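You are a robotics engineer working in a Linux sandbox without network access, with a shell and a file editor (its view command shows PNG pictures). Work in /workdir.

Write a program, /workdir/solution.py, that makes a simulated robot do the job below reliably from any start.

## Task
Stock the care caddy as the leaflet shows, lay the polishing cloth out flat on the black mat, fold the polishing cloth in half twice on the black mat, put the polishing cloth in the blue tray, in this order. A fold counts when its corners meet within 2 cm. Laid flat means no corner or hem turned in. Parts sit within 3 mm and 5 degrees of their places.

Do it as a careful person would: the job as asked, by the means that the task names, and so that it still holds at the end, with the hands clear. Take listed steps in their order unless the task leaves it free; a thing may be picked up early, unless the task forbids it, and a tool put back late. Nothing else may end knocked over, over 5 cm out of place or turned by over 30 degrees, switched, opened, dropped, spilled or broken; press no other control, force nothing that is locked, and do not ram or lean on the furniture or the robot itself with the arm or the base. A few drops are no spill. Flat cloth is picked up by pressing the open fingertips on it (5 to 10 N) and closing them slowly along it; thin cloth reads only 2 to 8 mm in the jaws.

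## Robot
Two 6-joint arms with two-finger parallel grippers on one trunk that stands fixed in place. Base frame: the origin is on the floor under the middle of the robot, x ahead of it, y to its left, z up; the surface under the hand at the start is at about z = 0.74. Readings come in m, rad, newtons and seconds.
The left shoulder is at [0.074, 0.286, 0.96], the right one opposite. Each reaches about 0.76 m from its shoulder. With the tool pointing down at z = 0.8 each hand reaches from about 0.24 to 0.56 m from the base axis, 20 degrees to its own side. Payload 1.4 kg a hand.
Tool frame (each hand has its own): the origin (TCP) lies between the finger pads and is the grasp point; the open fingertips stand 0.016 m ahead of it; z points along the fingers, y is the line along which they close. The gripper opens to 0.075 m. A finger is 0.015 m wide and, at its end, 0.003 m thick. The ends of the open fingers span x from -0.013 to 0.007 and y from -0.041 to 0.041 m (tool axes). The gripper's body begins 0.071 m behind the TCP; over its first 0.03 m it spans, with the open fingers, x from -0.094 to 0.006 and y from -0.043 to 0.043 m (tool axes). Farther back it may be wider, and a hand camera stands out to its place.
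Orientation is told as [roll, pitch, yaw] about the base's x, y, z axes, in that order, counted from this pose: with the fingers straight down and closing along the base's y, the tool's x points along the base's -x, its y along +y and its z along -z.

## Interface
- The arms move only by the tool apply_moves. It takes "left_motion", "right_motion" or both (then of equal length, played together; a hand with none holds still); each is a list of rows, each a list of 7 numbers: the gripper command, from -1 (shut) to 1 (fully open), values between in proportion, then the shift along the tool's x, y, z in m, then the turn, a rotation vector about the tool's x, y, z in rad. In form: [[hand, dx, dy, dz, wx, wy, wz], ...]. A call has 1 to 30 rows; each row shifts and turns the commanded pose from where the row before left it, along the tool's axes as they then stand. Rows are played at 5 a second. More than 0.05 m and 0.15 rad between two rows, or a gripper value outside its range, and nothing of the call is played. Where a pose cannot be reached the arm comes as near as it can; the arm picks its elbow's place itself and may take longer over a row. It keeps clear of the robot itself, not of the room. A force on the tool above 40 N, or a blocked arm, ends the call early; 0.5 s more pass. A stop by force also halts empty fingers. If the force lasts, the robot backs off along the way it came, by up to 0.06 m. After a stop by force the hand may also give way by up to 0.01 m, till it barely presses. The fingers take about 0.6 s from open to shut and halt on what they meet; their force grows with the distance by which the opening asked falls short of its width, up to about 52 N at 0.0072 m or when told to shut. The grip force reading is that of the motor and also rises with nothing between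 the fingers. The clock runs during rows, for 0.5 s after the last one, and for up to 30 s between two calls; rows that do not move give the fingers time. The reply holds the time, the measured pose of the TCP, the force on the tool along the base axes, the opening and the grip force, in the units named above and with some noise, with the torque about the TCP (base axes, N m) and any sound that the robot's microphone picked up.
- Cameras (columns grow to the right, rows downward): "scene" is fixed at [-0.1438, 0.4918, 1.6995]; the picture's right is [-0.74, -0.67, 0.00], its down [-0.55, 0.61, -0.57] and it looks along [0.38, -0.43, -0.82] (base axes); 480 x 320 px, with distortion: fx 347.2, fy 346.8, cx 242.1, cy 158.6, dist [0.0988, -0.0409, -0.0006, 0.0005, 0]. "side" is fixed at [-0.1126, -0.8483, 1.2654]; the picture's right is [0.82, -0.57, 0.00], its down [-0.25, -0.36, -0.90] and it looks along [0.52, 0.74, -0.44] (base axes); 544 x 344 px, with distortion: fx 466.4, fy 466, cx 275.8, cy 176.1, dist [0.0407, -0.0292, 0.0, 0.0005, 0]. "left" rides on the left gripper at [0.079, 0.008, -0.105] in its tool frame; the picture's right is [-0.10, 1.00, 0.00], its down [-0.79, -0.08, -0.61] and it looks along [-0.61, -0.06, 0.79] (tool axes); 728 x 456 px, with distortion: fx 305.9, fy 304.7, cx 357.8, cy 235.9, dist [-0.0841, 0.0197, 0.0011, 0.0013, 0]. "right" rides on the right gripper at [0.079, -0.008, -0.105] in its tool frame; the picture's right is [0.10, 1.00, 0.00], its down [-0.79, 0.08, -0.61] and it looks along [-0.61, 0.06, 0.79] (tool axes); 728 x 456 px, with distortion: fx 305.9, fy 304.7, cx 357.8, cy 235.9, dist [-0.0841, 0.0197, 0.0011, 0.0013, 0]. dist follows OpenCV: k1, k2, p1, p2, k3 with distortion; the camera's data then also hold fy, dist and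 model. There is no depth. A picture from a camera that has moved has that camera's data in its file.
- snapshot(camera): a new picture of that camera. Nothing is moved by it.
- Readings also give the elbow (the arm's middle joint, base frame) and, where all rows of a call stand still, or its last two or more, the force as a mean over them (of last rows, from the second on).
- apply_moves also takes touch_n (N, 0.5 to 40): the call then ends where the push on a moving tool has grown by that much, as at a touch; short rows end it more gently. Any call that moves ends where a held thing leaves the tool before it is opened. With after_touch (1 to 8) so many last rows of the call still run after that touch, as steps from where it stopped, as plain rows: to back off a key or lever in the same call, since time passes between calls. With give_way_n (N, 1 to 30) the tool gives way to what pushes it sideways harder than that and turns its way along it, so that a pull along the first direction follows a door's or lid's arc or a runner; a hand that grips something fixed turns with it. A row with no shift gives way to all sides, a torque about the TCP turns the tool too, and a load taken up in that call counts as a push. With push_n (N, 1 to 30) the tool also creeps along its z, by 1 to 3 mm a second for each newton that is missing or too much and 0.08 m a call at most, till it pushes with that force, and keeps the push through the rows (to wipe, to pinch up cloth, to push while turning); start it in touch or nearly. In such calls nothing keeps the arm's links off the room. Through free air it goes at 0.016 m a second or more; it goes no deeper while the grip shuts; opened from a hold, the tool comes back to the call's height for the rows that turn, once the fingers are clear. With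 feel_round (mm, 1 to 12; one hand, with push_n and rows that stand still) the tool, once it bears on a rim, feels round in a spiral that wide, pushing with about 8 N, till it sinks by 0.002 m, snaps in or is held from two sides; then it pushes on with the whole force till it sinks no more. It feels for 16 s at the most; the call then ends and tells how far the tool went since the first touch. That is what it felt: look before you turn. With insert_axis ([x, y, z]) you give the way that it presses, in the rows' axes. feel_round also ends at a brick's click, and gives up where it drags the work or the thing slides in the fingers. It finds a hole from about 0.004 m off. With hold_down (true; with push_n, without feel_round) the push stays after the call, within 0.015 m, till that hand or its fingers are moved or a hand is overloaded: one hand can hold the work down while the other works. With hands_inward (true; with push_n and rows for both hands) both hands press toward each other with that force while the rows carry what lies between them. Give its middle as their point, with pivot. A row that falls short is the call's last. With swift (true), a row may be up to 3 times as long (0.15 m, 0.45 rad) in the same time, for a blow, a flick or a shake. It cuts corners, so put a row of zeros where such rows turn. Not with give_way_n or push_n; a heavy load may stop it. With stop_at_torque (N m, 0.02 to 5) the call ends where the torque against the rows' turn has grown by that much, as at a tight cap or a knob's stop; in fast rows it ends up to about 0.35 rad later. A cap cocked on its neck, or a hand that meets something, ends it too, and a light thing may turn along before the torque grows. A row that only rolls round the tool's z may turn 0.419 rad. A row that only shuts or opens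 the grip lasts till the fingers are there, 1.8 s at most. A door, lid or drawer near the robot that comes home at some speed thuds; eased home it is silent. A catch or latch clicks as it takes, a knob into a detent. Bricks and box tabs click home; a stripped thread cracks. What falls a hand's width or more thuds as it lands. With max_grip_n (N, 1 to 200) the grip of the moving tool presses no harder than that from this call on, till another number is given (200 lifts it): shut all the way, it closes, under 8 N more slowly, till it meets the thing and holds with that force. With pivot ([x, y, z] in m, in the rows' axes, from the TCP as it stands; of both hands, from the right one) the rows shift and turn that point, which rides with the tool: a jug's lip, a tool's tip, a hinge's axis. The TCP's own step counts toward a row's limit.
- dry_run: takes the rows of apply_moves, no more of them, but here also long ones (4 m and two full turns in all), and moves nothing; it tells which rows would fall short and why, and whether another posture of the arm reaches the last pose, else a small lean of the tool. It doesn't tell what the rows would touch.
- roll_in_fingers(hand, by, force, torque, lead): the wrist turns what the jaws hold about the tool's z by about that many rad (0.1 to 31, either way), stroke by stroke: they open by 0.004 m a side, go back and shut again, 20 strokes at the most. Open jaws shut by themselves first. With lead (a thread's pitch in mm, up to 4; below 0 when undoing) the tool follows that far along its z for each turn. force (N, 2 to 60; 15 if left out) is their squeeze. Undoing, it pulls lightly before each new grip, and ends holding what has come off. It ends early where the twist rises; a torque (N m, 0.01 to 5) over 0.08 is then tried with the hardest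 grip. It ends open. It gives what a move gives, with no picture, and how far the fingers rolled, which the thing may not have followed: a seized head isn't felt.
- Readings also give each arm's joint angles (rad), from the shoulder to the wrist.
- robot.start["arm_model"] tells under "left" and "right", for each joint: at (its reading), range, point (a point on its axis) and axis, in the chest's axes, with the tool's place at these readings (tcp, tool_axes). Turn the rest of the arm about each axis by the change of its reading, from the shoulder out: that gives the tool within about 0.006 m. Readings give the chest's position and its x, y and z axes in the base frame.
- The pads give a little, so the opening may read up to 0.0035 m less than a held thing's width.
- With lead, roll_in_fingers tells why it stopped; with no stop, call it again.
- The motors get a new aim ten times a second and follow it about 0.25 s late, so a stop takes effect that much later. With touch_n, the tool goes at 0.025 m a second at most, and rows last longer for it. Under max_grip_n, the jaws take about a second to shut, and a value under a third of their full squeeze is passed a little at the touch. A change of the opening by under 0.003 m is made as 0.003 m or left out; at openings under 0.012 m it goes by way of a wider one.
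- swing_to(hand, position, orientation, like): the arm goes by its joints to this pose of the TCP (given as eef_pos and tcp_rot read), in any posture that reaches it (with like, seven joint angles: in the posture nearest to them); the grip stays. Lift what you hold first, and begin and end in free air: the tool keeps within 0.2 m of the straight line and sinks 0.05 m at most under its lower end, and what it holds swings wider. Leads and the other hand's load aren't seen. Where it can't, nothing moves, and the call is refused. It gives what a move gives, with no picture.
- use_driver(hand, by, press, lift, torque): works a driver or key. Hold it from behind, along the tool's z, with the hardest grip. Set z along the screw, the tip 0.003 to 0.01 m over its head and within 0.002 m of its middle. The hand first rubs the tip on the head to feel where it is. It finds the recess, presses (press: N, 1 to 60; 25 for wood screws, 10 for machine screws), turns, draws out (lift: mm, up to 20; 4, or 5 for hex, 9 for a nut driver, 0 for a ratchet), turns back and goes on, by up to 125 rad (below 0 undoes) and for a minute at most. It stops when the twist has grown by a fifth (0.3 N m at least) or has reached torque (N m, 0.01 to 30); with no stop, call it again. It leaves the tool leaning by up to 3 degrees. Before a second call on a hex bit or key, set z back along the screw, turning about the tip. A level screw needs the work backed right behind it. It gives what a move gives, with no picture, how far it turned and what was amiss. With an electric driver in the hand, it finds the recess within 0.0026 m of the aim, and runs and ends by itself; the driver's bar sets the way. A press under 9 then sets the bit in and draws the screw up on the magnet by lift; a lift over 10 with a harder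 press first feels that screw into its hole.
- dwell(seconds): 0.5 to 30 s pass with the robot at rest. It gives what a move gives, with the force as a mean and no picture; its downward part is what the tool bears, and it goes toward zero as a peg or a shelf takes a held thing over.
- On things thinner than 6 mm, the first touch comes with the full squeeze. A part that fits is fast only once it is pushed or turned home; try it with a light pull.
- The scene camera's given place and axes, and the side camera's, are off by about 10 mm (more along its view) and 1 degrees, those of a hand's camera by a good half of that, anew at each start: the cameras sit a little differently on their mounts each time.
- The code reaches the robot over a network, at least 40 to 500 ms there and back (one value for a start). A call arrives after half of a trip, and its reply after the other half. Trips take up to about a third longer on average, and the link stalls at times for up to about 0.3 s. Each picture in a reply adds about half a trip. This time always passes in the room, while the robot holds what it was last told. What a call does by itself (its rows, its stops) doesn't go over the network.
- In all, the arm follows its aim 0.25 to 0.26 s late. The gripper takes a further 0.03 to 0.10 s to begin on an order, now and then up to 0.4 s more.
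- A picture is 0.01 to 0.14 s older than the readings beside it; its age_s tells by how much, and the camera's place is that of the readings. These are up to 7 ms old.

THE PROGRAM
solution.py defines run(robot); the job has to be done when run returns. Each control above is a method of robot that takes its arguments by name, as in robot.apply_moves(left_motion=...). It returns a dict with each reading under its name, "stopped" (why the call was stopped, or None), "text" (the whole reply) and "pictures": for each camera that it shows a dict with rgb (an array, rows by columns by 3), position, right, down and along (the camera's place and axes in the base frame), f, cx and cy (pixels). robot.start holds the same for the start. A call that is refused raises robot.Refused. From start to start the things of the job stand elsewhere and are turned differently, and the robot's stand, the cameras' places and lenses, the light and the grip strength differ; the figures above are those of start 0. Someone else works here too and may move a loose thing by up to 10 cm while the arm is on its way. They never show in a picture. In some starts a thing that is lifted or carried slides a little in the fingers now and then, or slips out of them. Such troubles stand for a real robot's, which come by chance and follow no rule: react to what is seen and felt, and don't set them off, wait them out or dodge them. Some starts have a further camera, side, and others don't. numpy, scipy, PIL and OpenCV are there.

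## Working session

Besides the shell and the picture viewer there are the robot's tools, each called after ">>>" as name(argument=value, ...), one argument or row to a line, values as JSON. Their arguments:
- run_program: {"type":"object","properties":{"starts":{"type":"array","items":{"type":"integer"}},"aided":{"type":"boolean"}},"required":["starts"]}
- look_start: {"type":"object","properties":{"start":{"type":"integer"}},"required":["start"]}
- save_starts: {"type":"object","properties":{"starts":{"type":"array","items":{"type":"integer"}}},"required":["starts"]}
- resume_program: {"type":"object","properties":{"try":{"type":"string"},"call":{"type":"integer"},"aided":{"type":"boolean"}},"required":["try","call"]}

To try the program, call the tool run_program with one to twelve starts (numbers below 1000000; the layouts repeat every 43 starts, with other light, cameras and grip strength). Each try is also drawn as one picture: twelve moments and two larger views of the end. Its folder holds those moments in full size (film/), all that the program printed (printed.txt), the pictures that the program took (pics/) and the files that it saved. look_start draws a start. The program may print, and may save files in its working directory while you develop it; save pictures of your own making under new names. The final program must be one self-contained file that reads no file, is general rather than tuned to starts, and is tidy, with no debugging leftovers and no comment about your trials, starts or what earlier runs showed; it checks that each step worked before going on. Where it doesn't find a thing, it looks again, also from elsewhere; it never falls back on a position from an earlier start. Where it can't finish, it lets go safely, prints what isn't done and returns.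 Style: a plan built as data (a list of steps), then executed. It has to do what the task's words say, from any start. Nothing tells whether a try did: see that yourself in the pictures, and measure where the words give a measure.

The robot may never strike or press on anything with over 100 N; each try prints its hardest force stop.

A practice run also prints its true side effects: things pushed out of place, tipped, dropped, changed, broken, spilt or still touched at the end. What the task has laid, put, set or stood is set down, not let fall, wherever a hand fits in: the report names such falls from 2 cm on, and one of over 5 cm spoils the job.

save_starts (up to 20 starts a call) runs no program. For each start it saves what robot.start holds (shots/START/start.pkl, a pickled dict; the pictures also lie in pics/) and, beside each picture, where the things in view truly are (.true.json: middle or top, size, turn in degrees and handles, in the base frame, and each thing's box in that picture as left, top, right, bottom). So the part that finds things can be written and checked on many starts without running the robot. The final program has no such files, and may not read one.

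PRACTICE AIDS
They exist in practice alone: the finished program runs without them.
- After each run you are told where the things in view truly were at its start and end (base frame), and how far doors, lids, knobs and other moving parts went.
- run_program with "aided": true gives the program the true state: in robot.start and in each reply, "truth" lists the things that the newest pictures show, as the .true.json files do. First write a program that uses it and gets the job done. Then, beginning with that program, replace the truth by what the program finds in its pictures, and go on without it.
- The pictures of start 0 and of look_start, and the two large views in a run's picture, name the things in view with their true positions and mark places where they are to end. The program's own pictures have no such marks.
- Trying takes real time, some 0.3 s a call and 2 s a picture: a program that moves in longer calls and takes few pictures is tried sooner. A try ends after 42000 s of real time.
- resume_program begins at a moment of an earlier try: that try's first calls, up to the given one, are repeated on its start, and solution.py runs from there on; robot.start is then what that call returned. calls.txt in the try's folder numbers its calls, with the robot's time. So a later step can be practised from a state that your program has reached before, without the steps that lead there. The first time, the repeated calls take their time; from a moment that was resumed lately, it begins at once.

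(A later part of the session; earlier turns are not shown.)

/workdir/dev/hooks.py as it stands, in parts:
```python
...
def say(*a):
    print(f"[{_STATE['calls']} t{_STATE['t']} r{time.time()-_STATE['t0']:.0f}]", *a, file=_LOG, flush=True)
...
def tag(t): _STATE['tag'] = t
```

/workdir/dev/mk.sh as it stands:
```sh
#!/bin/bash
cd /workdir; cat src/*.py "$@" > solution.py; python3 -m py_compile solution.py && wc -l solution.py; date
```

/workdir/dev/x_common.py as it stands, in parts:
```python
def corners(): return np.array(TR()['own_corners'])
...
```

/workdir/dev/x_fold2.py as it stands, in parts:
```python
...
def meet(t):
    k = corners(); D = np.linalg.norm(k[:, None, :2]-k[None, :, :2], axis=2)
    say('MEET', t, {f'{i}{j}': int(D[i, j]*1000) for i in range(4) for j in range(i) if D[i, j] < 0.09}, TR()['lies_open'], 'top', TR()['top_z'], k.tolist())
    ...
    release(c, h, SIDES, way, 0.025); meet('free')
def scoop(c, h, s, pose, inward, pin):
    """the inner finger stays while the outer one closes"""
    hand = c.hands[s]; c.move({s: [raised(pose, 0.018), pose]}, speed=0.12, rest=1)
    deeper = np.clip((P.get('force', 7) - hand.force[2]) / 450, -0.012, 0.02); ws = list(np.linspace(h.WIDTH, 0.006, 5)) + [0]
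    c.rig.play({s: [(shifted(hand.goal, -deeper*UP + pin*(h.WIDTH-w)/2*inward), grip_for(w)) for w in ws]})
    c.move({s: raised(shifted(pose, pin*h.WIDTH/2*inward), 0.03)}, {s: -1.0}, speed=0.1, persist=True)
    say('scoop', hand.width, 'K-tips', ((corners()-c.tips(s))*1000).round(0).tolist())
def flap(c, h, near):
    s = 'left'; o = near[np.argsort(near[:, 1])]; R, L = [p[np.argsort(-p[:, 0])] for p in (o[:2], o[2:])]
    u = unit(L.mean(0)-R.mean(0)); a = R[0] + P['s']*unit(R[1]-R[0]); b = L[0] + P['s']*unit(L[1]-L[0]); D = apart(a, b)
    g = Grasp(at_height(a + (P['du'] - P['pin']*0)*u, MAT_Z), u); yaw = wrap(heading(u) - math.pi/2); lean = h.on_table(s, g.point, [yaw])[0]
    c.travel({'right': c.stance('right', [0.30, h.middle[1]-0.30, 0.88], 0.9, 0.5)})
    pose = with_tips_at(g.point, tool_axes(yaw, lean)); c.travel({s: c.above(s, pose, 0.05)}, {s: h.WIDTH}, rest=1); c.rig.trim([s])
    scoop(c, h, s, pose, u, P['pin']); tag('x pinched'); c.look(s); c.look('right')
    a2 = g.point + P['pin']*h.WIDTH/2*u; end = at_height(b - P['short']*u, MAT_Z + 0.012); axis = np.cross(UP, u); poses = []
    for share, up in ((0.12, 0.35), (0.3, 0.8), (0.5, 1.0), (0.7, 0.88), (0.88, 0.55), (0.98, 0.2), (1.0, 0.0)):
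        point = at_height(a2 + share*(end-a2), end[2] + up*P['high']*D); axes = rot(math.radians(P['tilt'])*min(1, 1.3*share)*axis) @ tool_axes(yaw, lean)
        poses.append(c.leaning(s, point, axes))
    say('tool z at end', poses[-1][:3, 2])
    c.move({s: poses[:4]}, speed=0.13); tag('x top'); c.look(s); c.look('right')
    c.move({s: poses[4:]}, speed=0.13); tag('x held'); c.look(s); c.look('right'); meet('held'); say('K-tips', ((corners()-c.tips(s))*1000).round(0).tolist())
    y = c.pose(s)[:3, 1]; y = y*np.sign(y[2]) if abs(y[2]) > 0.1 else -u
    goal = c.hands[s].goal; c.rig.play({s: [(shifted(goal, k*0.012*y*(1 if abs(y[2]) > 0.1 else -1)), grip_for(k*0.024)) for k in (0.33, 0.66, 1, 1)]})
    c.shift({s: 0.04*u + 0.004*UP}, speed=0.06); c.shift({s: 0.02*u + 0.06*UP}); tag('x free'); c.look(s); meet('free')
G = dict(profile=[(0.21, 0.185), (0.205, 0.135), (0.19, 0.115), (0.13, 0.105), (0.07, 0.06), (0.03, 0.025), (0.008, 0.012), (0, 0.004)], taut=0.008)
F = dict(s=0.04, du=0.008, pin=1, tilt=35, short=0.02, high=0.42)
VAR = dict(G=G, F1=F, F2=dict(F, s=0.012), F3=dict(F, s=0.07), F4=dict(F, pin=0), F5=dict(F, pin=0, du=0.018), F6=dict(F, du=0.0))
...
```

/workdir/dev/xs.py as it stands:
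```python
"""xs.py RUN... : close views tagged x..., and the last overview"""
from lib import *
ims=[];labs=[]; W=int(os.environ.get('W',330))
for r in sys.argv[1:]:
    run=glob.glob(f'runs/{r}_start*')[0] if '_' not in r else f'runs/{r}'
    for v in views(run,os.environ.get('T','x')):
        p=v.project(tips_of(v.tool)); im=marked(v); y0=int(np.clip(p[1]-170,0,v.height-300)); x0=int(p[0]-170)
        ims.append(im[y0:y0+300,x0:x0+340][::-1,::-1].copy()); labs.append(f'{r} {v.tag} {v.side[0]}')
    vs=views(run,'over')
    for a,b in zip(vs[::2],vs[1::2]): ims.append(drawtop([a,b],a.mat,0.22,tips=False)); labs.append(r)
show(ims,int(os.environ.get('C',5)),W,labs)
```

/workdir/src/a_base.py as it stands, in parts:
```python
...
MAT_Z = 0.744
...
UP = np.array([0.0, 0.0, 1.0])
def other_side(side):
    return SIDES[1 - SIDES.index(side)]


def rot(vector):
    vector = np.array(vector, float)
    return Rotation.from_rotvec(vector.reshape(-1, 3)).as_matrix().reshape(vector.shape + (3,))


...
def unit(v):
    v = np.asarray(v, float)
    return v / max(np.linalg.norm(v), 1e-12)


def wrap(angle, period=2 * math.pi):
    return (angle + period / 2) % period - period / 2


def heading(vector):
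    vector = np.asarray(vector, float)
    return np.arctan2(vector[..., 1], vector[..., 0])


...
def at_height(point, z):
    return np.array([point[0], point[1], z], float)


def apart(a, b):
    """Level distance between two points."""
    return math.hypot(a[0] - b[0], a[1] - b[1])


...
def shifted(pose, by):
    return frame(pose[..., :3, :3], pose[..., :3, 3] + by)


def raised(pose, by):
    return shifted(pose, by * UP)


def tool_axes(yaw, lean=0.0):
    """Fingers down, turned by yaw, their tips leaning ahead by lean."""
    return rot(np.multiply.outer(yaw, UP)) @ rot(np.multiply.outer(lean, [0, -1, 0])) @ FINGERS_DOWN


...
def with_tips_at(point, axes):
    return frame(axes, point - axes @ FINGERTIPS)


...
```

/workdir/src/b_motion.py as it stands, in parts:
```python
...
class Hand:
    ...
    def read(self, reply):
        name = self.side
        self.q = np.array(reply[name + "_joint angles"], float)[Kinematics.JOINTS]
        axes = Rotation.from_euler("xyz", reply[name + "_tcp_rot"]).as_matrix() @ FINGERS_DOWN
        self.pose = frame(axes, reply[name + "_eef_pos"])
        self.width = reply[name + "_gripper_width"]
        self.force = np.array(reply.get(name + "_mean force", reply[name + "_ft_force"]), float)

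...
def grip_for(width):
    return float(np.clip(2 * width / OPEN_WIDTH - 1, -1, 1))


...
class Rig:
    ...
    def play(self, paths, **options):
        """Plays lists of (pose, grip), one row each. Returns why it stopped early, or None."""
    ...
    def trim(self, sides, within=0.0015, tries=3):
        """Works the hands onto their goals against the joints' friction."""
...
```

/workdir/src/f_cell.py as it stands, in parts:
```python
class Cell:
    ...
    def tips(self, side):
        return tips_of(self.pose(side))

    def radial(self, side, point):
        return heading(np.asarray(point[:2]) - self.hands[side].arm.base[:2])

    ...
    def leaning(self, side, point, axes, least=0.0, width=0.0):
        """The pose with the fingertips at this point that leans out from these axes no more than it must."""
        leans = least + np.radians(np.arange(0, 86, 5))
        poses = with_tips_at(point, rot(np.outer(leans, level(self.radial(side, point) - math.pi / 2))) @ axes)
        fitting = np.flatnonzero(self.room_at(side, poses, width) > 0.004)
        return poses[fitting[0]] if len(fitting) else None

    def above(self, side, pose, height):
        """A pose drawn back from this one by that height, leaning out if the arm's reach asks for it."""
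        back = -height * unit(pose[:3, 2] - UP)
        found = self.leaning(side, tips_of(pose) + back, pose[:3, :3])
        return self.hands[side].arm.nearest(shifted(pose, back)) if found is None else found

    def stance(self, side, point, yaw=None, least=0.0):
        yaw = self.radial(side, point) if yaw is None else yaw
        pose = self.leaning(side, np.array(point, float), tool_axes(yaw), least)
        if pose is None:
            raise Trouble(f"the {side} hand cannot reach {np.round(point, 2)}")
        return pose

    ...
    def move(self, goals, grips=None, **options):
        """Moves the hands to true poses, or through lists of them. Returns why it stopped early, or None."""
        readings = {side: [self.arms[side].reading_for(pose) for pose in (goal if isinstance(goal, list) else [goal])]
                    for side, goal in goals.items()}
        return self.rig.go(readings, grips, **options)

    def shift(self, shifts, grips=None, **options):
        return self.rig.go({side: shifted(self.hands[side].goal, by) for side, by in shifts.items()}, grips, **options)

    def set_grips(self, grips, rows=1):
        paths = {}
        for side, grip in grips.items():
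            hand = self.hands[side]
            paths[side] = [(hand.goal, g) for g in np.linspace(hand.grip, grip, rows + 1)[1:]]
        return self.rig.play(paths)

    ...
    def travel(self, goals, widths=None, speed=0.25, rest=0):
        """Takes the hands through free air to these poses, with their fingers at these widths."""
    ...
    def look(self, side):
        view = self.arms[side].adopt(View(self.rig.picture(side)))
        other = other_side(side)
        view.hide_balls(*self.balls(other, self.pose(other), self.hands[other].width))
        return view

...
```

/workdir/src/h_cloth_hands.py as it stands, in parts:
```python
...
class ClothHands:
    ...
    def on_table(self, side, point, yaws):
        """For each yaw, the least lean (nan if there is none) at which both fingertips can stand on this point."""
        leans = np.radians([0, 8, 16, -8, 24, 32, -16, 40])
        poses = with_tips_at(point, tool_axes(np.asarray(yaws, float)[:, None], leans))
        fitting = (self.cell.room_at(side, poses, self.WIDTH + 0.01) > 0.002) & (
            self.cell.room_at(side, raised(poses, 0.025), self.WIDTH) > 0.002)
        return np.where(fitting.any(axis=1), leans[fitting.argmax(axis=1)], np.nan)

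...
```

>>> resume_program(
  try="runs/020_start8",
  call=97,
  aided=true,
)

```text
start 8: the program ran to its end; ended at 172 s after 4 calls; force stops 0; side effects: none; picture: runs/022_start8/film.png
truly, at the start (base frame, m): floor oil bottle middle [0.314, -0.403, 0.79], turned -117.0 degrees; beeswax jar middle [0.422, -0.539, 0.76], turned 117.0 degrees; felt buffer middle [0.393, -0.356, 0.764], turned 5.0 degrees; light stain pot middle [0.314, -0.329, 0.763], turned 89.0 degrees; dark stain pot middle [0.355, -0.461, 0.763], turned -173.0 degrees; polishing cloth middle [0.61, 0.236, 0.764], its own corners [[0.577, 0.231, 0.741], [0.613, 0.154, 0.741], [0.541, 0.197, 0.779], [0.698, 0.308, 0.741]], 18% lying open; black mat top [0.453, -0.07, 0.744], turned -90.0 degrees; tray top [0.41, 0.253, 0.744], turned -87.0 degrees; care caddy middle [0.523, -0.395, 0.753], turned -90.0 degrees; blue tray middle [0.41, 0.253, 0.75], turned -87.0 degrees
truly, at the end (base frame, m): floor oil bottle middle [0.314, -0.403, 0.79], turned -117.0 degrees; beeswax jar middle [0.422, -0.539, 0.76], turned 117.0 degrees; felt buffer middle [0.393, -0.356, 0.764], turned 5.0 degrees; light stain pot middle [0.314, -0.329, 0.763], turned 89.0 degrees; dark stain pot middle [0.355, -0.461, 0.763], turned -173.0 degrees; polishing cloth middle [0.403, -0.066, 0.747], its own corners [[0.47, -0.194, 0.765], [0.449, 0.072, 0.76], [0.479, 0.072, 0.745], [0.472, -0.211, 0.751]], 53% lying open; black mat top [0.453, -0.07, 0.744], turned -90.0 degrees; tray top [0.41, 0.253, 0.744], turned -87.0 degrees; care caddy middle [0.523, -0.395, 0.753], turned -90.0 degrees; blue tray middle [0.41, 0.253, 0.75], turned -87.0 degrees; shipping label middle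 [0.423, 0.555, 0.815], turned -90.0 degrees; label feeder middle [0.449, 0.555, 0.777], turned -90.0 degrees; yellow plug middle [0.43, -0.68, 0.747], turned -90.0 degrees; yellow lead middle [0.331, -0.71, 0.743]; yellow plug middle [0.43, -0.74, 0.747], turned -90.0 degrees
  r = _umath_linalg.det(a, signature=signature)
```

```bash
cd /workdir; for r in 022; do grep -vE "let_go" runs/${r}_start8/log.txt | sed -E "s/\{'centre.*//; s/K \[.*\]\]//" | cut -c1-320; done; C=4 W=400 ./py dev/xs.py 022
```

```text
[97 t0 r134] variant F1
[99 t0 r137]    box 0.154 0.295 fill 0.929 [0.002 0.009 0.009 0.011]
[101 t171.8 r144] Traceback (most recent call last):
  File "solution.py", line 1508, in run
    else: flap(c, h, near)
          ~~~~^^^^^^^^^^^^
  File "solution.py", line 1483, in flap
    pose = with_tips_at(g.point, tool_axes(yaw, lean)); c.travel({s: c.above(s, pose, 0.05)}, {s: h.WIDTH}, rest=1); c.rig.trim([s])
                                                        ~~~~~~~~^^^^^^^^^^^^^^^^^^^^^^^^^^^^^^^^^^^^^^^^^^^^^^^^^^^
  File "solution.py", line 984, in travel
    if self.move(stage, grips, speed=speed, rest=rest, by_joints=True, persist=True):
       ~~~~~~~~~^^^^^^^^^^^^^^^^^^^^^^^^^^^^^^^^^^^^^^^^^^^^^^^^^^^^^^^^^^^^^^^^^^^^
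  File "solution.py", line 924, in move
    return self.rig.go(readings, grips, **options)
           ~~~~~~~~~~~^^^^^^^^^^^^^^^^^^^^^^^^^^^^
  File "solution.py", line 307, in go
    paths, legs = self.route(goals, grips, speed, by_joints)
                  ~~~~~~~~~~^^^^^^^^^^^^^^^^^^^^^^^^^^^^^^^^
  File "solution.py", line 287, in route
    distance, angle = 6 * np.max([gap(a, b) for a, b in zip(poses, poses[1:])], axis=0)
                                  ~~~^^^^^^
  File "solution.py", line 212, in gap
    return np.linalg.norm(a[:3, 3] - b[:3, 3]), np.linalg.norm(rotvec(a[:3, :3].T @ b[:3, :3]))
                                                               ~~~~~~^^^^^^^^^^^^^^^^^^^^^^^^^
  File "solution.py", line 28, in rotvec
    return Rotation.from_matrix(matrix).as_rotvec()
           ~~~~~~~~~~~~~~~~~~~~^^^^^^^^
  File "scipy/spatial/transform/_rotation.pyx", line 1159, in scipy.spatial.transform._rotation.Rotation.from_matrix
    u, s, vh = gufunc(a, signature=signature)
               ~~~~~~^^^^^^^^^^^^^^^^^^^^^^^^
    raise LinAlgError("SVD did not converge")
numpy.linalg.LinAlgError: SVD did not converge
Traceback (most recent call last):
  File "/workdir/dev/xs.py", line 11, in <module>
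    show(ims,int(os.environ.get('C',5)),W,labs)
    ~~~~^^^^^^^^^^^^^^^^^^^^^^^^^^^^^^^^^^^^^^^
  File "/workdir/dev/lib.py", line 49, in show
    def show(ims,cols=3,w=640,labels=None): sheet(ims,'/workdir/view/a.png',cols,w,labels)
                                            ~~~~~^^^^^^^^^^^^^^^^^^^^^^^^^^^^^^^^^^^^^^^^^
  File "/workdir/dev/sheet.py", line 4, in sheet
    h=max(i.shape[0] for i in ims)
ValueError: max() iterable argument is empty
```

View /workdir/view/a.png

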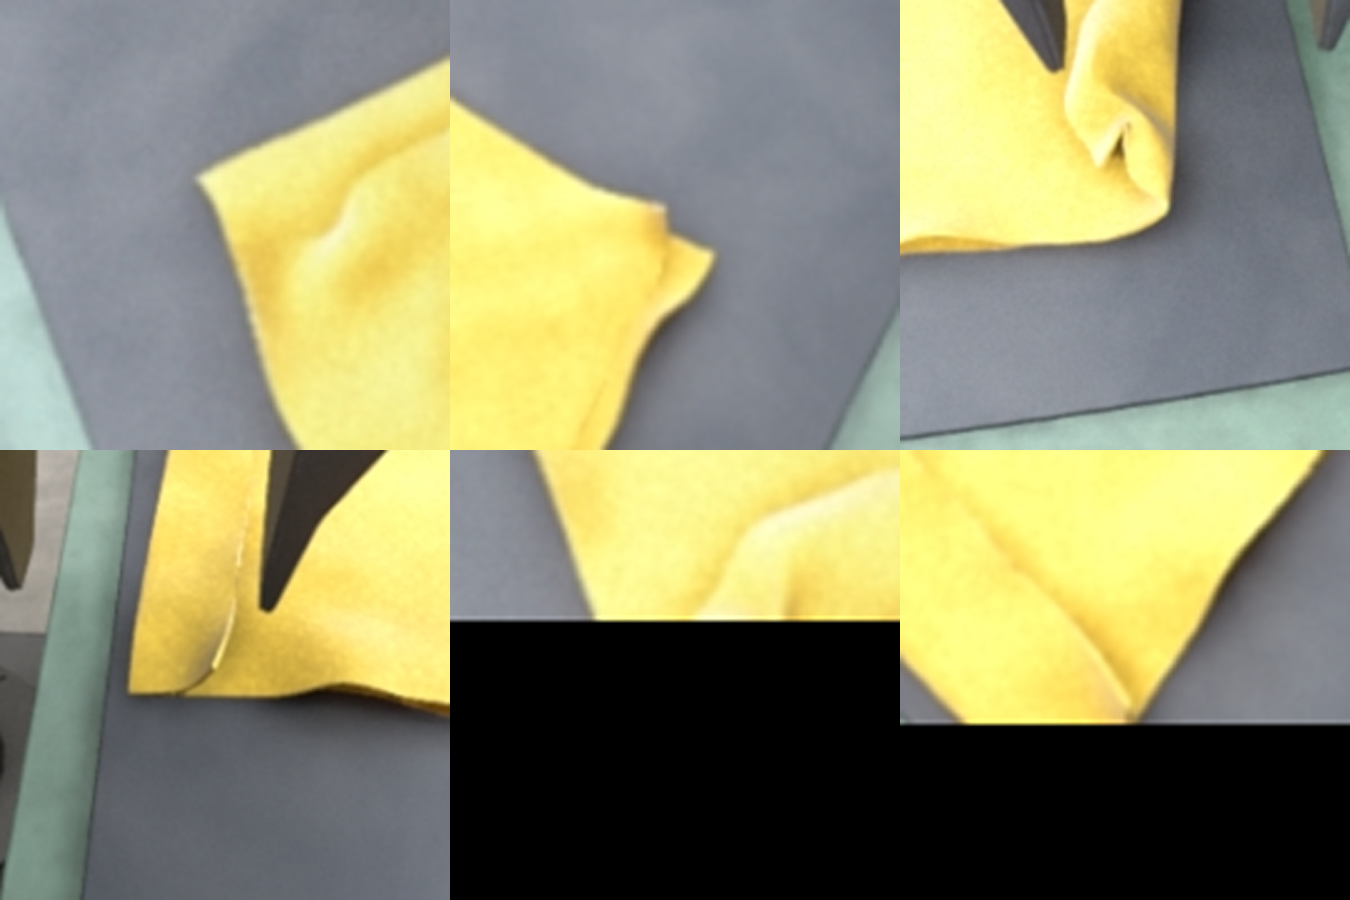

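```bash
cd /workdir; python3 - <<'E'
s=open('dev/x_fold2.py').read()
s=s.replace("s = 'left'; o = near[np.argsort(near[:, 1])]","s = 'left' if h.middle[1] > 0 else 'right'; sg = c.hands[s].sign; O = other_side(s); o = near[np.argsort(sg*near[:, 1])]")
s=s.replace("yaw = wrap(heading(u) - math.pi/2)","yaw = wrap(heading(u) - sg*math.pi/2)")
s=s.replace("c.travel({'right': c.stance('right', [0.30, h.middle[1]-0.30, 0.88], 0.9, 0.5)})","c.travel({O: c.stance(O, [0.36, h.middle[1]-sg*0.30, 0.88], sg*1.2, 0.5)})")
s=s.replace("c.look('right')","c.look(O)")
open('dev/x_fold2.py','w').write(s)
E
echo "020_start8 97 23 F1 F2 F3 F4 F5 F6" > dev/resume.txt; dev/mk.sh dev/hooks.py dev/x_common.py dev/x_fold2.py
```

```text
1510 solution.py
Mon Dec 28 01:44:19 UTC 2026
```

>>> resume_program(
  try="runs/020_start8",
  call=97,
  aided=true,
)

```text
start 8: the program ran to its end; ended at 190 s after 24 calls; force stops 0; side effects: none; picture: runs/023_start8/film.png
truly, at the start (base frame, m): floor oil bottle middle [0.314, -0.403, 0.79], turned -117.0 degrees; beeswax jar middle [0.422, -0.539, 0.76], turned 117.0 degrees; felt buffer middle [0.393, -0.356, 0.764], turned 5.0 degrees; light stain pot middle [0.314, -0.329, 0.763], turned 89.0 degrees; dark stain pot middle [0.355, -0.461, 0.763], turned -173.0 degrees; polishing cloth middle [0.61, 0.236, 0.764], its own corners [[0.577, 0.231, 0.741], [0.613, 0.154, 0.741], [0.541, 0.197, 0.779], [0.698, 0.308, 0.741]], 18% lying open; black mat top [0.453, -0.07, 0.744], turned -90.0 degrees; tray top [0.41, 0.253, 0.744], turned -87.0 degrees; care caddy middle [0.523, -0.395, 0.753], turned -90.0 degrees; blue tray middle [0.41, 0.253, 0.75], turned -87.0 degrees
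truly, at the end (base frame, m): floor oil bottle middle [0.314, -0.403, 0.79], turned -117.0 degrees; beeswax jar middle [0.422, -0.539, 0.76], turned 117.0 degrees; felt buffer middle [0.393, -0.356, 0.764], turned 5.0 degrees; light stain pot middle [0.314, -0.329, 0.763], turned 89.0 degrees; dark stain pot middle [0.355, -0.461, 0.763], turned -173.0 degrees; polishing cloth middle [0.415, -0.103, 0.75], its own corners [[0.47, -0.186, 0.766], [0.427, -0.21, 0.763], [0.507, 0.036, 0.753], [0.476, -0.202, 0.749]], 37% lying open; black mat top [0.453, -0.07, 0.744], turned -90.0 degrees; tray top [0.41, 0.253, 0.744], turned -87.0 degrees; blue tray middle [0.41, 0.253, 0.75], turned -87.0 degrees; care caddy middle [0.523, -0.395, 0.753], turned -90.0 degrees
```

```bash
cd /workdir; for r in 023; do grep -vE "let_go" runs/${r}_start8/log.txt | sed -E "s/\{'centre.*//; s/K \[.*\]\]//" | cut -c1-320 | head -20; done; C=4 W=400 ./py dev/xs.py 023
```

```text
[97 t0 r1] variant F1
[99 t0 r5]    box 0.155 0.295 fill 0.924 [0.002 0.009 0.01  0.011]
[106 t177.8 r37] scoop 0.0018 K-tips [[33.0, -224.0, -2.0], [6.0, 3.0, 9.0], [37.0, 41.0, -22.0], [37.0, -240.0, -17.0]]
[108 t177.8 r40] tool z at end [ 0.274  0.552 -0.787]
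[114 t182.8 r79] MEET held {'10': 33, '30': 17, '31': 35} 0.36 top 0.777 [[0.47, -0.184, 0.766], [0.44, -0.198, 0.767], [0.507, 0.035, 0.754], [0.475, -0.201, 0.75]]
[114 t182.8 r79] K-tips [[36.0, 10.0, 9.0], [6.0, -4.0, 10.0], [73.0, 229.0, -3.0], [41.0, -7.0, -7.0]]
[118 t186.8 r98] MEET free {'10': 49, '30': 17, '31': 49} 0.37 top 0.777 [[0.47, -0.186, 0.766], [0.427, -0.21, 0.763], [0.507, 0.036, 0.753], [0.476, -0.202, 0.749]]
[121 t189.4 r103] OVER area 0.0294 L [0.373 0.061 0.991] 0.0745 R [ 0.375 -0.202  0.991] 0.0747  0.37
[121 t189.4 r103]    box 0.267 0.159 fill 0.694 [0.02  0.02  0.006 0.088]
[121 t189.4 r103] MEET end {'10': 49, '30': 17, '31': 49} 0.37 top 0.777 [[0.47, -0.186, 0.766], [0.427, -0.21, 0.763], [0.507, 0.036, 0.753], [0.476, -0.202, 0.749]]
```

View /workdir/view/a.png

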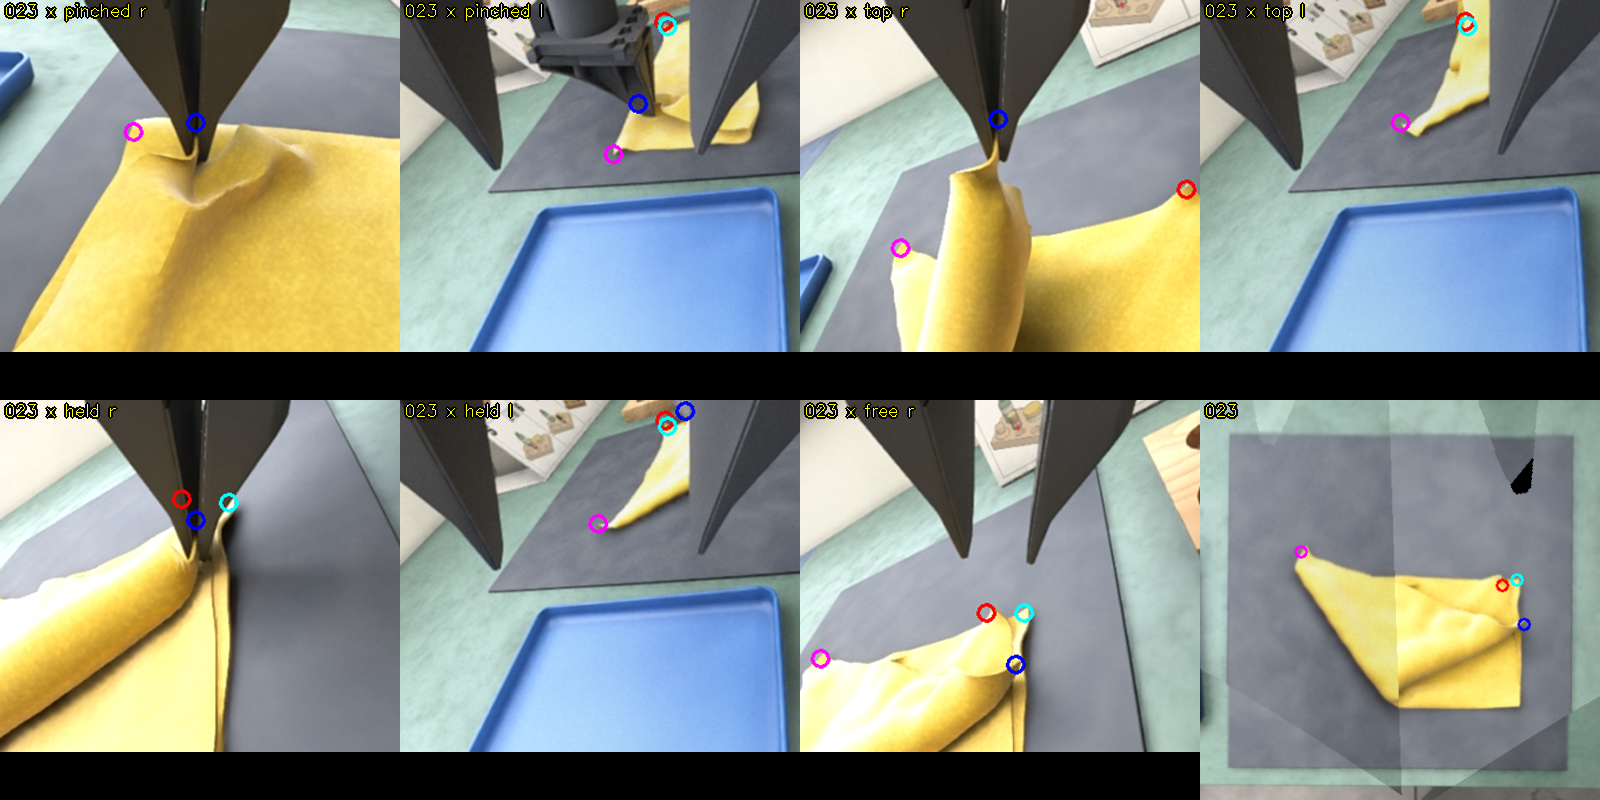

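```bash
cd /workdir; python3 - <<'E'
s=open('dev/x_fold2.py').read()
a=s.index('def scoop'); b=s.index('G = dict')
s=s[:a]+'''def scoop(c, h, s, pose, inward, pin, W):
    hand = c.hands[s]; c.move({s: [raised(pose, 0.018), pose]}, speed=0.12, rest=1)
    deeper = np.clip((P.get('force', 7) - hand.force[2]) / 450, -0.012, 0.02); ws = list(np.linspace(W, 0.006, int(W/0.008))) + [0]
    c.rig.play({s: [(shifted(hand.goal, -deeper*UP + pin*(W-w)/2*inward), grip_for(w)) for w in ws]}); say('closed', hand.width, hand.force)
    c.move({s: raised(shifted(pose, pin*W/2*inward), 0.03)}, {s: -1.0}, speed=0.1, persist=True)
    say('scoop', hand.width, 'K-tips', ((corners()-c.tips(s))*1000).round(0).tolist())
def flap(c, h, near):
    s = P.get('side', 'right'); sg = P.get('sg', -1); O = other_side(s); o = near[np.argsort(sg*near[:, 1])]; R, L = [p[np.argsort(-p[:, 0])] for p in (o[:2], o[2:])]
    u = unit(L.mean(0)-R.mean(0)); e = unit(R[1]-R[0]); W = P['W']; axis = np.cross(UP, u)
    if P['kind'] == 'bis':
        inw = unit(u+e); p = R[0] + P['depth']*inw; ridge = heading(inw); out = unit(u-e); end = L[0] - P['short']*out; turn = P['turn']*np.sign(np.cross(-inw, -out)[2]); D = apart(R[0], L[0]); pin = 0
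    else:
        a = R[0] + P['s']*e; b = L[0] + P['s']*unit(L[1]-L[0]); D = apart(a, b); p = a + P['du']*u; ridge = heading(e); out = u; end = b - P['short']*u; turn = 0; pin = P['pin']
    p = at_height(p, MAT_Z); rad = c.radial(s, p); yaw = rad + wrap(ridge - rad, math.pi); lean = h.on_table(s, p, [yaw])[0]; say('yaw', yaw, lean, turn)
    c.travel({O: c.stance(O, [0.36, h.middle[1]+c.hands[O].sign*0.33, 0.88], -c.hands[O].sign*1.2, 0.5)})
    dip = rot(-math.radians(P.get('dip', 0))*axis)
    pose = with_tips_at(p + W/2*math.sin(math.radians(P.get('dip', 0)))*UP, dip @ tool_axes(yaw, lean)); c.travel({s: c.above(s, pose, 0.05)}, {s: W}, rest=1); c.rig.trim([s])
    scoop(c, h, s, pose, u, pin, W); tag('x pinched'); c.look(s)
    if np.sort(np.linalg.norm(corners()-c.tips(s), axis=1))[1] > 0.05 or np.sort(corners()[:, 2][np.argsort(np.linalg.norm(corners()-c.tips(s), axis=1))[:2]])[0] < 0.753: return
    a2 = p + pin*W/2*u; end = at_height(end, MAT_Z + 0.012); poses = []
    for share, up in ((0.12, 0.35), (0.3, 0.8), (0.5, 1.0), (0.7, 0.88), (0.88, 0.55), (0.98, 0.2), (1.0, 0.0)):
        point = at_height(a2 + share*(end-a2), end[2] + up*P['high']*D); axes = rot(math.radians(P['tilt'])*min(1, 1.3*share)*axis) @ tool_axes(yaw + turn*min(1, 1.3*share), lean*max(0, 1-2*share))
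        poses.append(c.leaning(s, point, axes))
    c.move({s: poses[:4]}, speed=0.13); tag('x top'); c.look(s)
    c.move({s: poses[4:]}, speed=0.13); tag('x held'); c.look(s); meet('held'); say('K-tips', ((corners()-c.tips(s))*1000).round(0).tolist())
    c.set_grips({s: grip_for(0.024)}, 3)
    c.shift({s: 0.04*out + 0.004*UP}, speed=0.06); c.shift({s: 0.02*out + 0.06*UP}); tag('x free'); c.look(s); meet('free')
'''+s[b:]
a=s.index('F = dict'); b=s.index('def run')
s=s[:a]+'''F = dict(kind='edge', s=0.05, du=0.008, pin=1, tilt=35, short=0.02, high=0.42, W=0.045)
Bi = dict(kind='bis', depth=0.028, W=0.075, short=0.012, turn=1.0, tilt=0, high=0.45)
VAR = dict(G=G, P1=dict(Bi, depth=0.032), P2=dict(Bi, sg=1, depth=0.026, turn=0.6), P3=dict(F, dip=6), P4=dict(F, dip=11))
'''+s[b:]
open('dev/x_fold2.py','w').write(s)
E
echo "020_start8 97 24 P1 P2 P3 P4" > dev/resume.txt; dev/mk.sh dev/hooks.py dev/x_common.py dev/x_fold2.py
```

```text
1514 solution.py
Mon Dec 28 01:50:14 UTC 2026
```

>>> resume_program(
  try="runs/020_start8",
  call=97,
  aided=true,
)

```text
start 8: the program ran to its end; ended at 199 s after 22 calls; force stops 0; side effects: none; picture: runs/024_start8/film.png
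truly, at the start (base frame, m): floor oil bottle middle [0.314, -0.403, 0.79], turned -117.0 degrees; beeswax jar middle [0.422, -0.539, 0.76], turned 117.0 degrees; felt buffer middle [0.393, -0.356, 0.764], turned 5.0 degrees; light stain pot middle [0.314, -0.329, 0.763], turned 89.0 degrees; dark stain pot middle [0.355, -0.461, 0.763], turned -173.0 degrees; polishing cloth middle [0.61, 0.236, 0.764], its own corners [[0.577, 0.231, 0.741], [0.613, 0.154, 0.741], [0.541, 0.197, 0.779], [0.698, 0.308, 0.741]], 18% lying open; black mat top [0.453, -0.07, 0.744], turned -90.0 degrees; tray top [0.41, 0.253, 0.744], turned -87.0 degrees; care caddy middle [0.523, -0.395, 0.753], turned -90.0 degrees; blue tray middle [0.41, 0.253, 0.75], turned -87.0 degrees
truly, at the end (base frame, m): floor oil bottle middle [0.314, -0.403, 0.79], turned -117.0 degrees; beeswax jar middle [0.422, -0.539, 0.76], turned 117.0 degrees; felt buffer middle [0.393, -0.356, 0.764], turned 5.0 degrees; light stain pot middle [0.314, -0.329, 0.763], turned 89.0 degrees; dark stain pot middle [0.355, -0.461, 0.763], turned -173.0 degrees; polishing cloth middle [0.438, -0.186, 0.753], its own corners [[0.487, -0.183, 0.746], [0.499, -0.21, 0.76], [0.516, -0.203, 0.768], [0.485, -0.189, 0.746]], 23% lying open; black mat top [0.453, -0.07, 0.744], turned -90.0 degrees; tray top [0.41, 0.253, 0.744], turned -87.0 degrees; blue tray middle [0.41, 0.253, 0.75], turned -87.0 degrees; care caddy middle [0.523, -0.395, 0.753], turned -90.0 degrees
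```

>>> resume_program(
  try="runs/020_start8",
  call=97,
  aided=true,
)

```text
start 8: the program ran to its end; ended at 182 s after 11 calls; force stops 0; side effects: ck cloth is still touched; picture: runs/025_start8/film.png
truly, at the start (base frame, m): floor oil bottle middle [0.314, -0.403, 0.79], turned -117.0 degrees; beeswax jar middle [0.422, -0.539, 0.76], turned 117.0 degrees; felt buffer middle [0.393, -0.356, 0.764], turned 5.0 degrees; light stain pot middle [0.314, -0.329, 0.763], turned 89.0 degrees; dark stain pot middle [0.355, -0.461, 0.763], turned -173.0 degrees; polishing cloth middle [0.61, 0.236, 0.764], its own corners [[0.577, 0.231, 0.741], [0.613, 0.154, 0.741], [0.541, 0.197, 0.779], [0.698, 0.308, 0.741]], 18% lying open; black mat top [0.453, -0.07, 0.744], turned -90.0 degrees; tray top [0.41, 0.253, 0.744], turned -87.0 degrees; care caddy middle [0.523, -0.395, 0.753], turned -90.0 degrees; blue tray middle [0.41, 0.253, 0.75], turned -87.0 degrees
truly, at the end (base frame, m): floor oil bottle middle [0.314, -0.403, 0.79], turned -117.0 degrees; beeswax jar middle [0.422, -0.539, 0.76], turned 117.0 degrees; felt buffer middle [0.393, -0.356, 0.764], turned 5.0 degrees; light stain pot middle [0.314, -0.329, 0.763], turned 89.0 degrees; dark stain pot middle [0.355, -0.461, 0.763], turned -173.0 degrees; polishing cloth middle [0.424, 0.004, 0.792], its own corners [[0.468, -0.007, 0.9], [0.456, 0.059, 0.759], [0.485, 0.06, 0.745], [0.473, -0.025, 0.882]], 20% lying open; black mat top [0.453, -0.07, 0.744], turned -90.0 degrees; tray top [0.41, 0.253, 0.744], turned -87.0 degrees; blue tray middle [0.41, 0.253, 0.75], turned -87.0 degrees; care caddy middle [0.523, -0.395, 0.753], turned -90.0 degrees
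```

>>> resume_program(
  try="runs/020_start8",
  call=97,
  aided=true,
)

```text
start 8: the program ran to its end; ended at 182 s after 13 calls; force stops 0; side effects: none; picture: runs/026_start8/film.png
truly, at the start (base frame, m): floor oil bottle middle [0.314, -0.403, 0.79], turned -117.0 degrees; beeswax jar middle [0.422, -0.539, 0.76], turned 117.0 degrees; felt buffer middle [0.393, -0.356, 0.764], turned 5.0 degrees; light stain pot middle [0.314, -0.329, 0.763], turned 89.0 degrees; dark stain pot middle [0.355, -0.461, 0.763], turned -173.0 degrees; polishing cloth middle [0.61, 0.236, 0.764], its own corners [[0.577, 0.231, 0.741], [0.613, 0.154, 0.741], [0.541, 0.197, 0.779], [0.698, 0.308, 0.741]], 18% lying open; black mat top [0.453, -0.07, 0.744], turned -90.0 degrees; tray top [0.41, 0.253, 0.744], turned -87.0 degrees; care caddy middle [0.523, -0.395, 0.753], turned -90.0 degrees; blue tray middle [0.41, 0.253, 0.75], turned -87.0 degrees
truly, at the end (base frame, m): floor oil bottle middle [0.314, -0.403, 0.79], turned -117.0 degrees; beeswax jar middle [0.422, -0.539, 0.76], turned 117.0 degrees; felt buffer middle [0.393, -0.356, 0.764], turned 5.0 degrees; light stain pot middle [0.314, -0.329, 0.763], turned 89.0 degrees; dark stain pot middle [0.355, -0.461, 0.763], turned -173.0 degrees; polishing cloth middle [0.407, -0.062, 0.747], its own corners [[0.469, -0.189, 0.766], [0.446, 0.067, 0.755], [0.485, 0.073, 0.745], [0.473, -0.206, 0.75]], 50% lying open; black mat top [0.453, -0.07, 0.744], turned -90.0 degrees; tray top [0.41, 0.253, 0.744], turned -87.0 degrees; blue tray middle [0.41, 0.253, 0.75], turned -87.0 degrees; care caddy middle [0.523, -0.395, 0.753], turned -90.0 degrees
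```

>>> resume_program(
  try="runs/020_start8",
  call=97,
  aided=true,
)

```text
start 8: the program ran to its end; ended at 181 s after 13 calls; force stops 0; side effects: none; picture: runs/027_start8/film.png
truly, at the start (base frame, m): floor oil bottle middle [0.314, -0.403, 0.79], turned -117.0 degrees; beeswax jar middle [0.422, -0.539, 0.76], turned 117.0 degrees; felt buffer middle [0.393, -0.356, 0.764], turned 5.0 degrees; light stain pot middle [0.314, -0.329, 0.763], turned 89.0 degrees; dark stain pot middle [0.355, -0.461, 0.763], turned -173.0 degrees; polishing cloth middle [0.61, 0.236, 0.764], its own corners [[0.577, 0.231, 0.741], [0.613, 0.154, 0.741], [0.541, 0.197, 0.779], [0.698, 0.308, 0.741]], 18% lying open; black mat top [0.453, -0.07, 0.744], turned -90.0 degrees; tray top [0.41, 0.253, 0.744], turned -87.0 degrees; care caddy middle [0.523, -0.395, 0.753], turned -90.0 degrees; blue tray middle [0.41, 0.253, 0.75], turned -87.0 degrees
truly, at the end (base frame, m): floor oil bottle middle [0.314, -0.403, 0.79], turned -117.0 degrees; beeswax jar middle [0.422, -0.539, 0.76], turned 117.0 degrees; felt buffer middle [0.393, -0.356, 0.764], turned 5.0 degrees; light stain pot middle [0.314, -0.329, 0.763], turned 89.0 degrees; dark stain pot middle [0.355, -0.461, 0.763], turned -173.0 degrees; polishing cloth middle [0.406, -0.065, 0.747], its own corners [[0.468, -0.192, 0.766], [0.455, 0.078, 0.754], [0.482, 0.069, 0.745], [0.472, -0.209, 0.751]], 52% lying open; black mat top [0.453, -0.07, 0.744], turned -90.0 degrees; tray top [0.41, 0.253, 0.744], turned -87.0 degrees; blue tray middle [0.41, 0.253, 0.75], turned -87.0 degrees; care caddy middle [0.523, -0.395, 0.753], turned -90.0 degrees
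```

```bash
cd /workdir; for r in 024 025 026 027; do grep -vE "let_go|box|OVER" runs/${r}_start8/log.txt | sed -E "s/\{'centre.*//; s/K \[.*\]\]//" | cut -c1-220 | head -14; done; C=5 W=360 ./py dev/xs.py 024 025 026 027
```

```text
[97 t0 r1] variant P1
[99 t0 r4] yaw 0.7581969889523543 0.2792526803190927 1.0
[106 t184.8 r72] closed 0.003 [-0.4  -0.05  5.23]
[107 t186.1 r81] scoop 0.003 K-tips [[23.0, -220.0, -0.0], [6.0, 10.0, 2.0], [14.0, 15.0, -6.0], [32.0, -234.0, -18.0]]
[112 t191.0 r120] MEET held {'10': 23, '20': 22, '21': 10, '30': 6, '31': 21, '32': 22} 0.2 top 0.785 [[0.485, -0.18, 0.746], [0.463, -0.187, 0.759], [0.463, -0.177, 0.749], [0.484, -0.186, 0.745]]
[112 t191.0 r120] K-tips [[17.0, 23.0, -12.0], [-5.0, 16.0, 1.0], [-5.0, 26.0, -9.0], [16.0, 17.0, -13.0]]
[116 t195.3 r157] MEET free {'10': 29, '20': 35, '21': 18, '30': 6, '31': 25, '32': 34} 0.23 top 0.78 [[0.487, -0.183, 0.746], [0.499, -0.21, 0.76], [0.516, -0.203, 0.768], [0.485, -0.189, 0.746]]
[119 t198.7 r169] MEET end {'10': 29, '20': 35, '21': 18, '30': 6, '31': 25, '32': 34} 0.23 top 0.78 [[0.487, -0.183, 0.746], [0.499, -0.21, 0.76], [0.516, -0.203, 0.768], [0.485, -0.189, 0.746]]
[97 t0 r1] variant P2
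[99 t0 r5] yaw -0.7881167789564527 0.0 -0.6
[104 t177.4 r41]    note apply_moves {} {'stopped': 'stopped in row 7 (right hand): the held thing left the tool; the commanded pose is now the measured one', 'stopped in row 7 (right hand)': 'the held thing left the too
[104 t177.4 r41] closed 0.0207 [ 0.57 -0.64  5.54]
[105 t178.4 r49] scoop 0.003 K-tips [[-5.0, 7.0, 22.0], [-3.0, 250.0, -21.0], [26.0, 249.0, -35.0], [8.0, -7.0, 4.0]]
[108 t181.4 r74] Traceback (most recent call last):
  File "solution.py", line 1512, in run
    else: flap(c, h, near)
          ~~~~^^^^^^^^^^^^
  File "solution.py", line 1495, in flap
    c.move({s: poses[4:]}, speed=0.13); tag('x held'); c.look(s); meet('held'); say('K-tips', ((corners()-c.tips(s))*1000).round(0).tolist())
    ~~~~~~^^^^^^^^^^^^^^^^^^^^^^^^^^^^
  File "solution.py", line 922, in move
    readings = {side: [self.arms[side].reading_for(pose) for pose in (goal if isinstance(goal, list) else [goal])]
[97 t0 r1] variant P3
[99 t0 r4] yaw -0.057509940476841215 0.2792526803190927 0
[105 t176.8 r29] closed 0.0018 [2.2 3.9 2.5]
[106 t177.8 r35] scoop 0.0018 K-tips [[42.0, -230.0, -2.0], [13.0, 5.0, 11.0], [57.0, 32.0, -23.0], [46.0, -247.0, -18.0]]
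[110 t181.1 r46] MEET end {'21': 39, '30': 17} 0.5 top 0.766 [[0.469, -0.189, 0.766], [0.446, 0.067, 0.755], [0.485, 0.073, 0.745], [0.473, -0.206, 0.75]]
[97 t0 r1] variant P4
[99 t0 r4] yaw -0.056161719909247676 0.2792526803190927 0
[105 t176.7 r32] closed 0.0018 [1.  2.5 3.9]
[106 t177.7 r42] scoop 0.0018 K-tips [[40.0, -237.0, -12.0], [22.0, 5.0, 7.0], [54.0, 24.0, -33.0], [44.0, -254.0, -27.0]]
[110 t180.9 r52] MEET end {'21': 28, '30': 17} 0.52 top 0.766 [[0.468, -0.192, 0.766], [0.455, 0.078, 0.754], [0.482, 0.069, 0.745], [0.472, -0.209, 0.751]]
```

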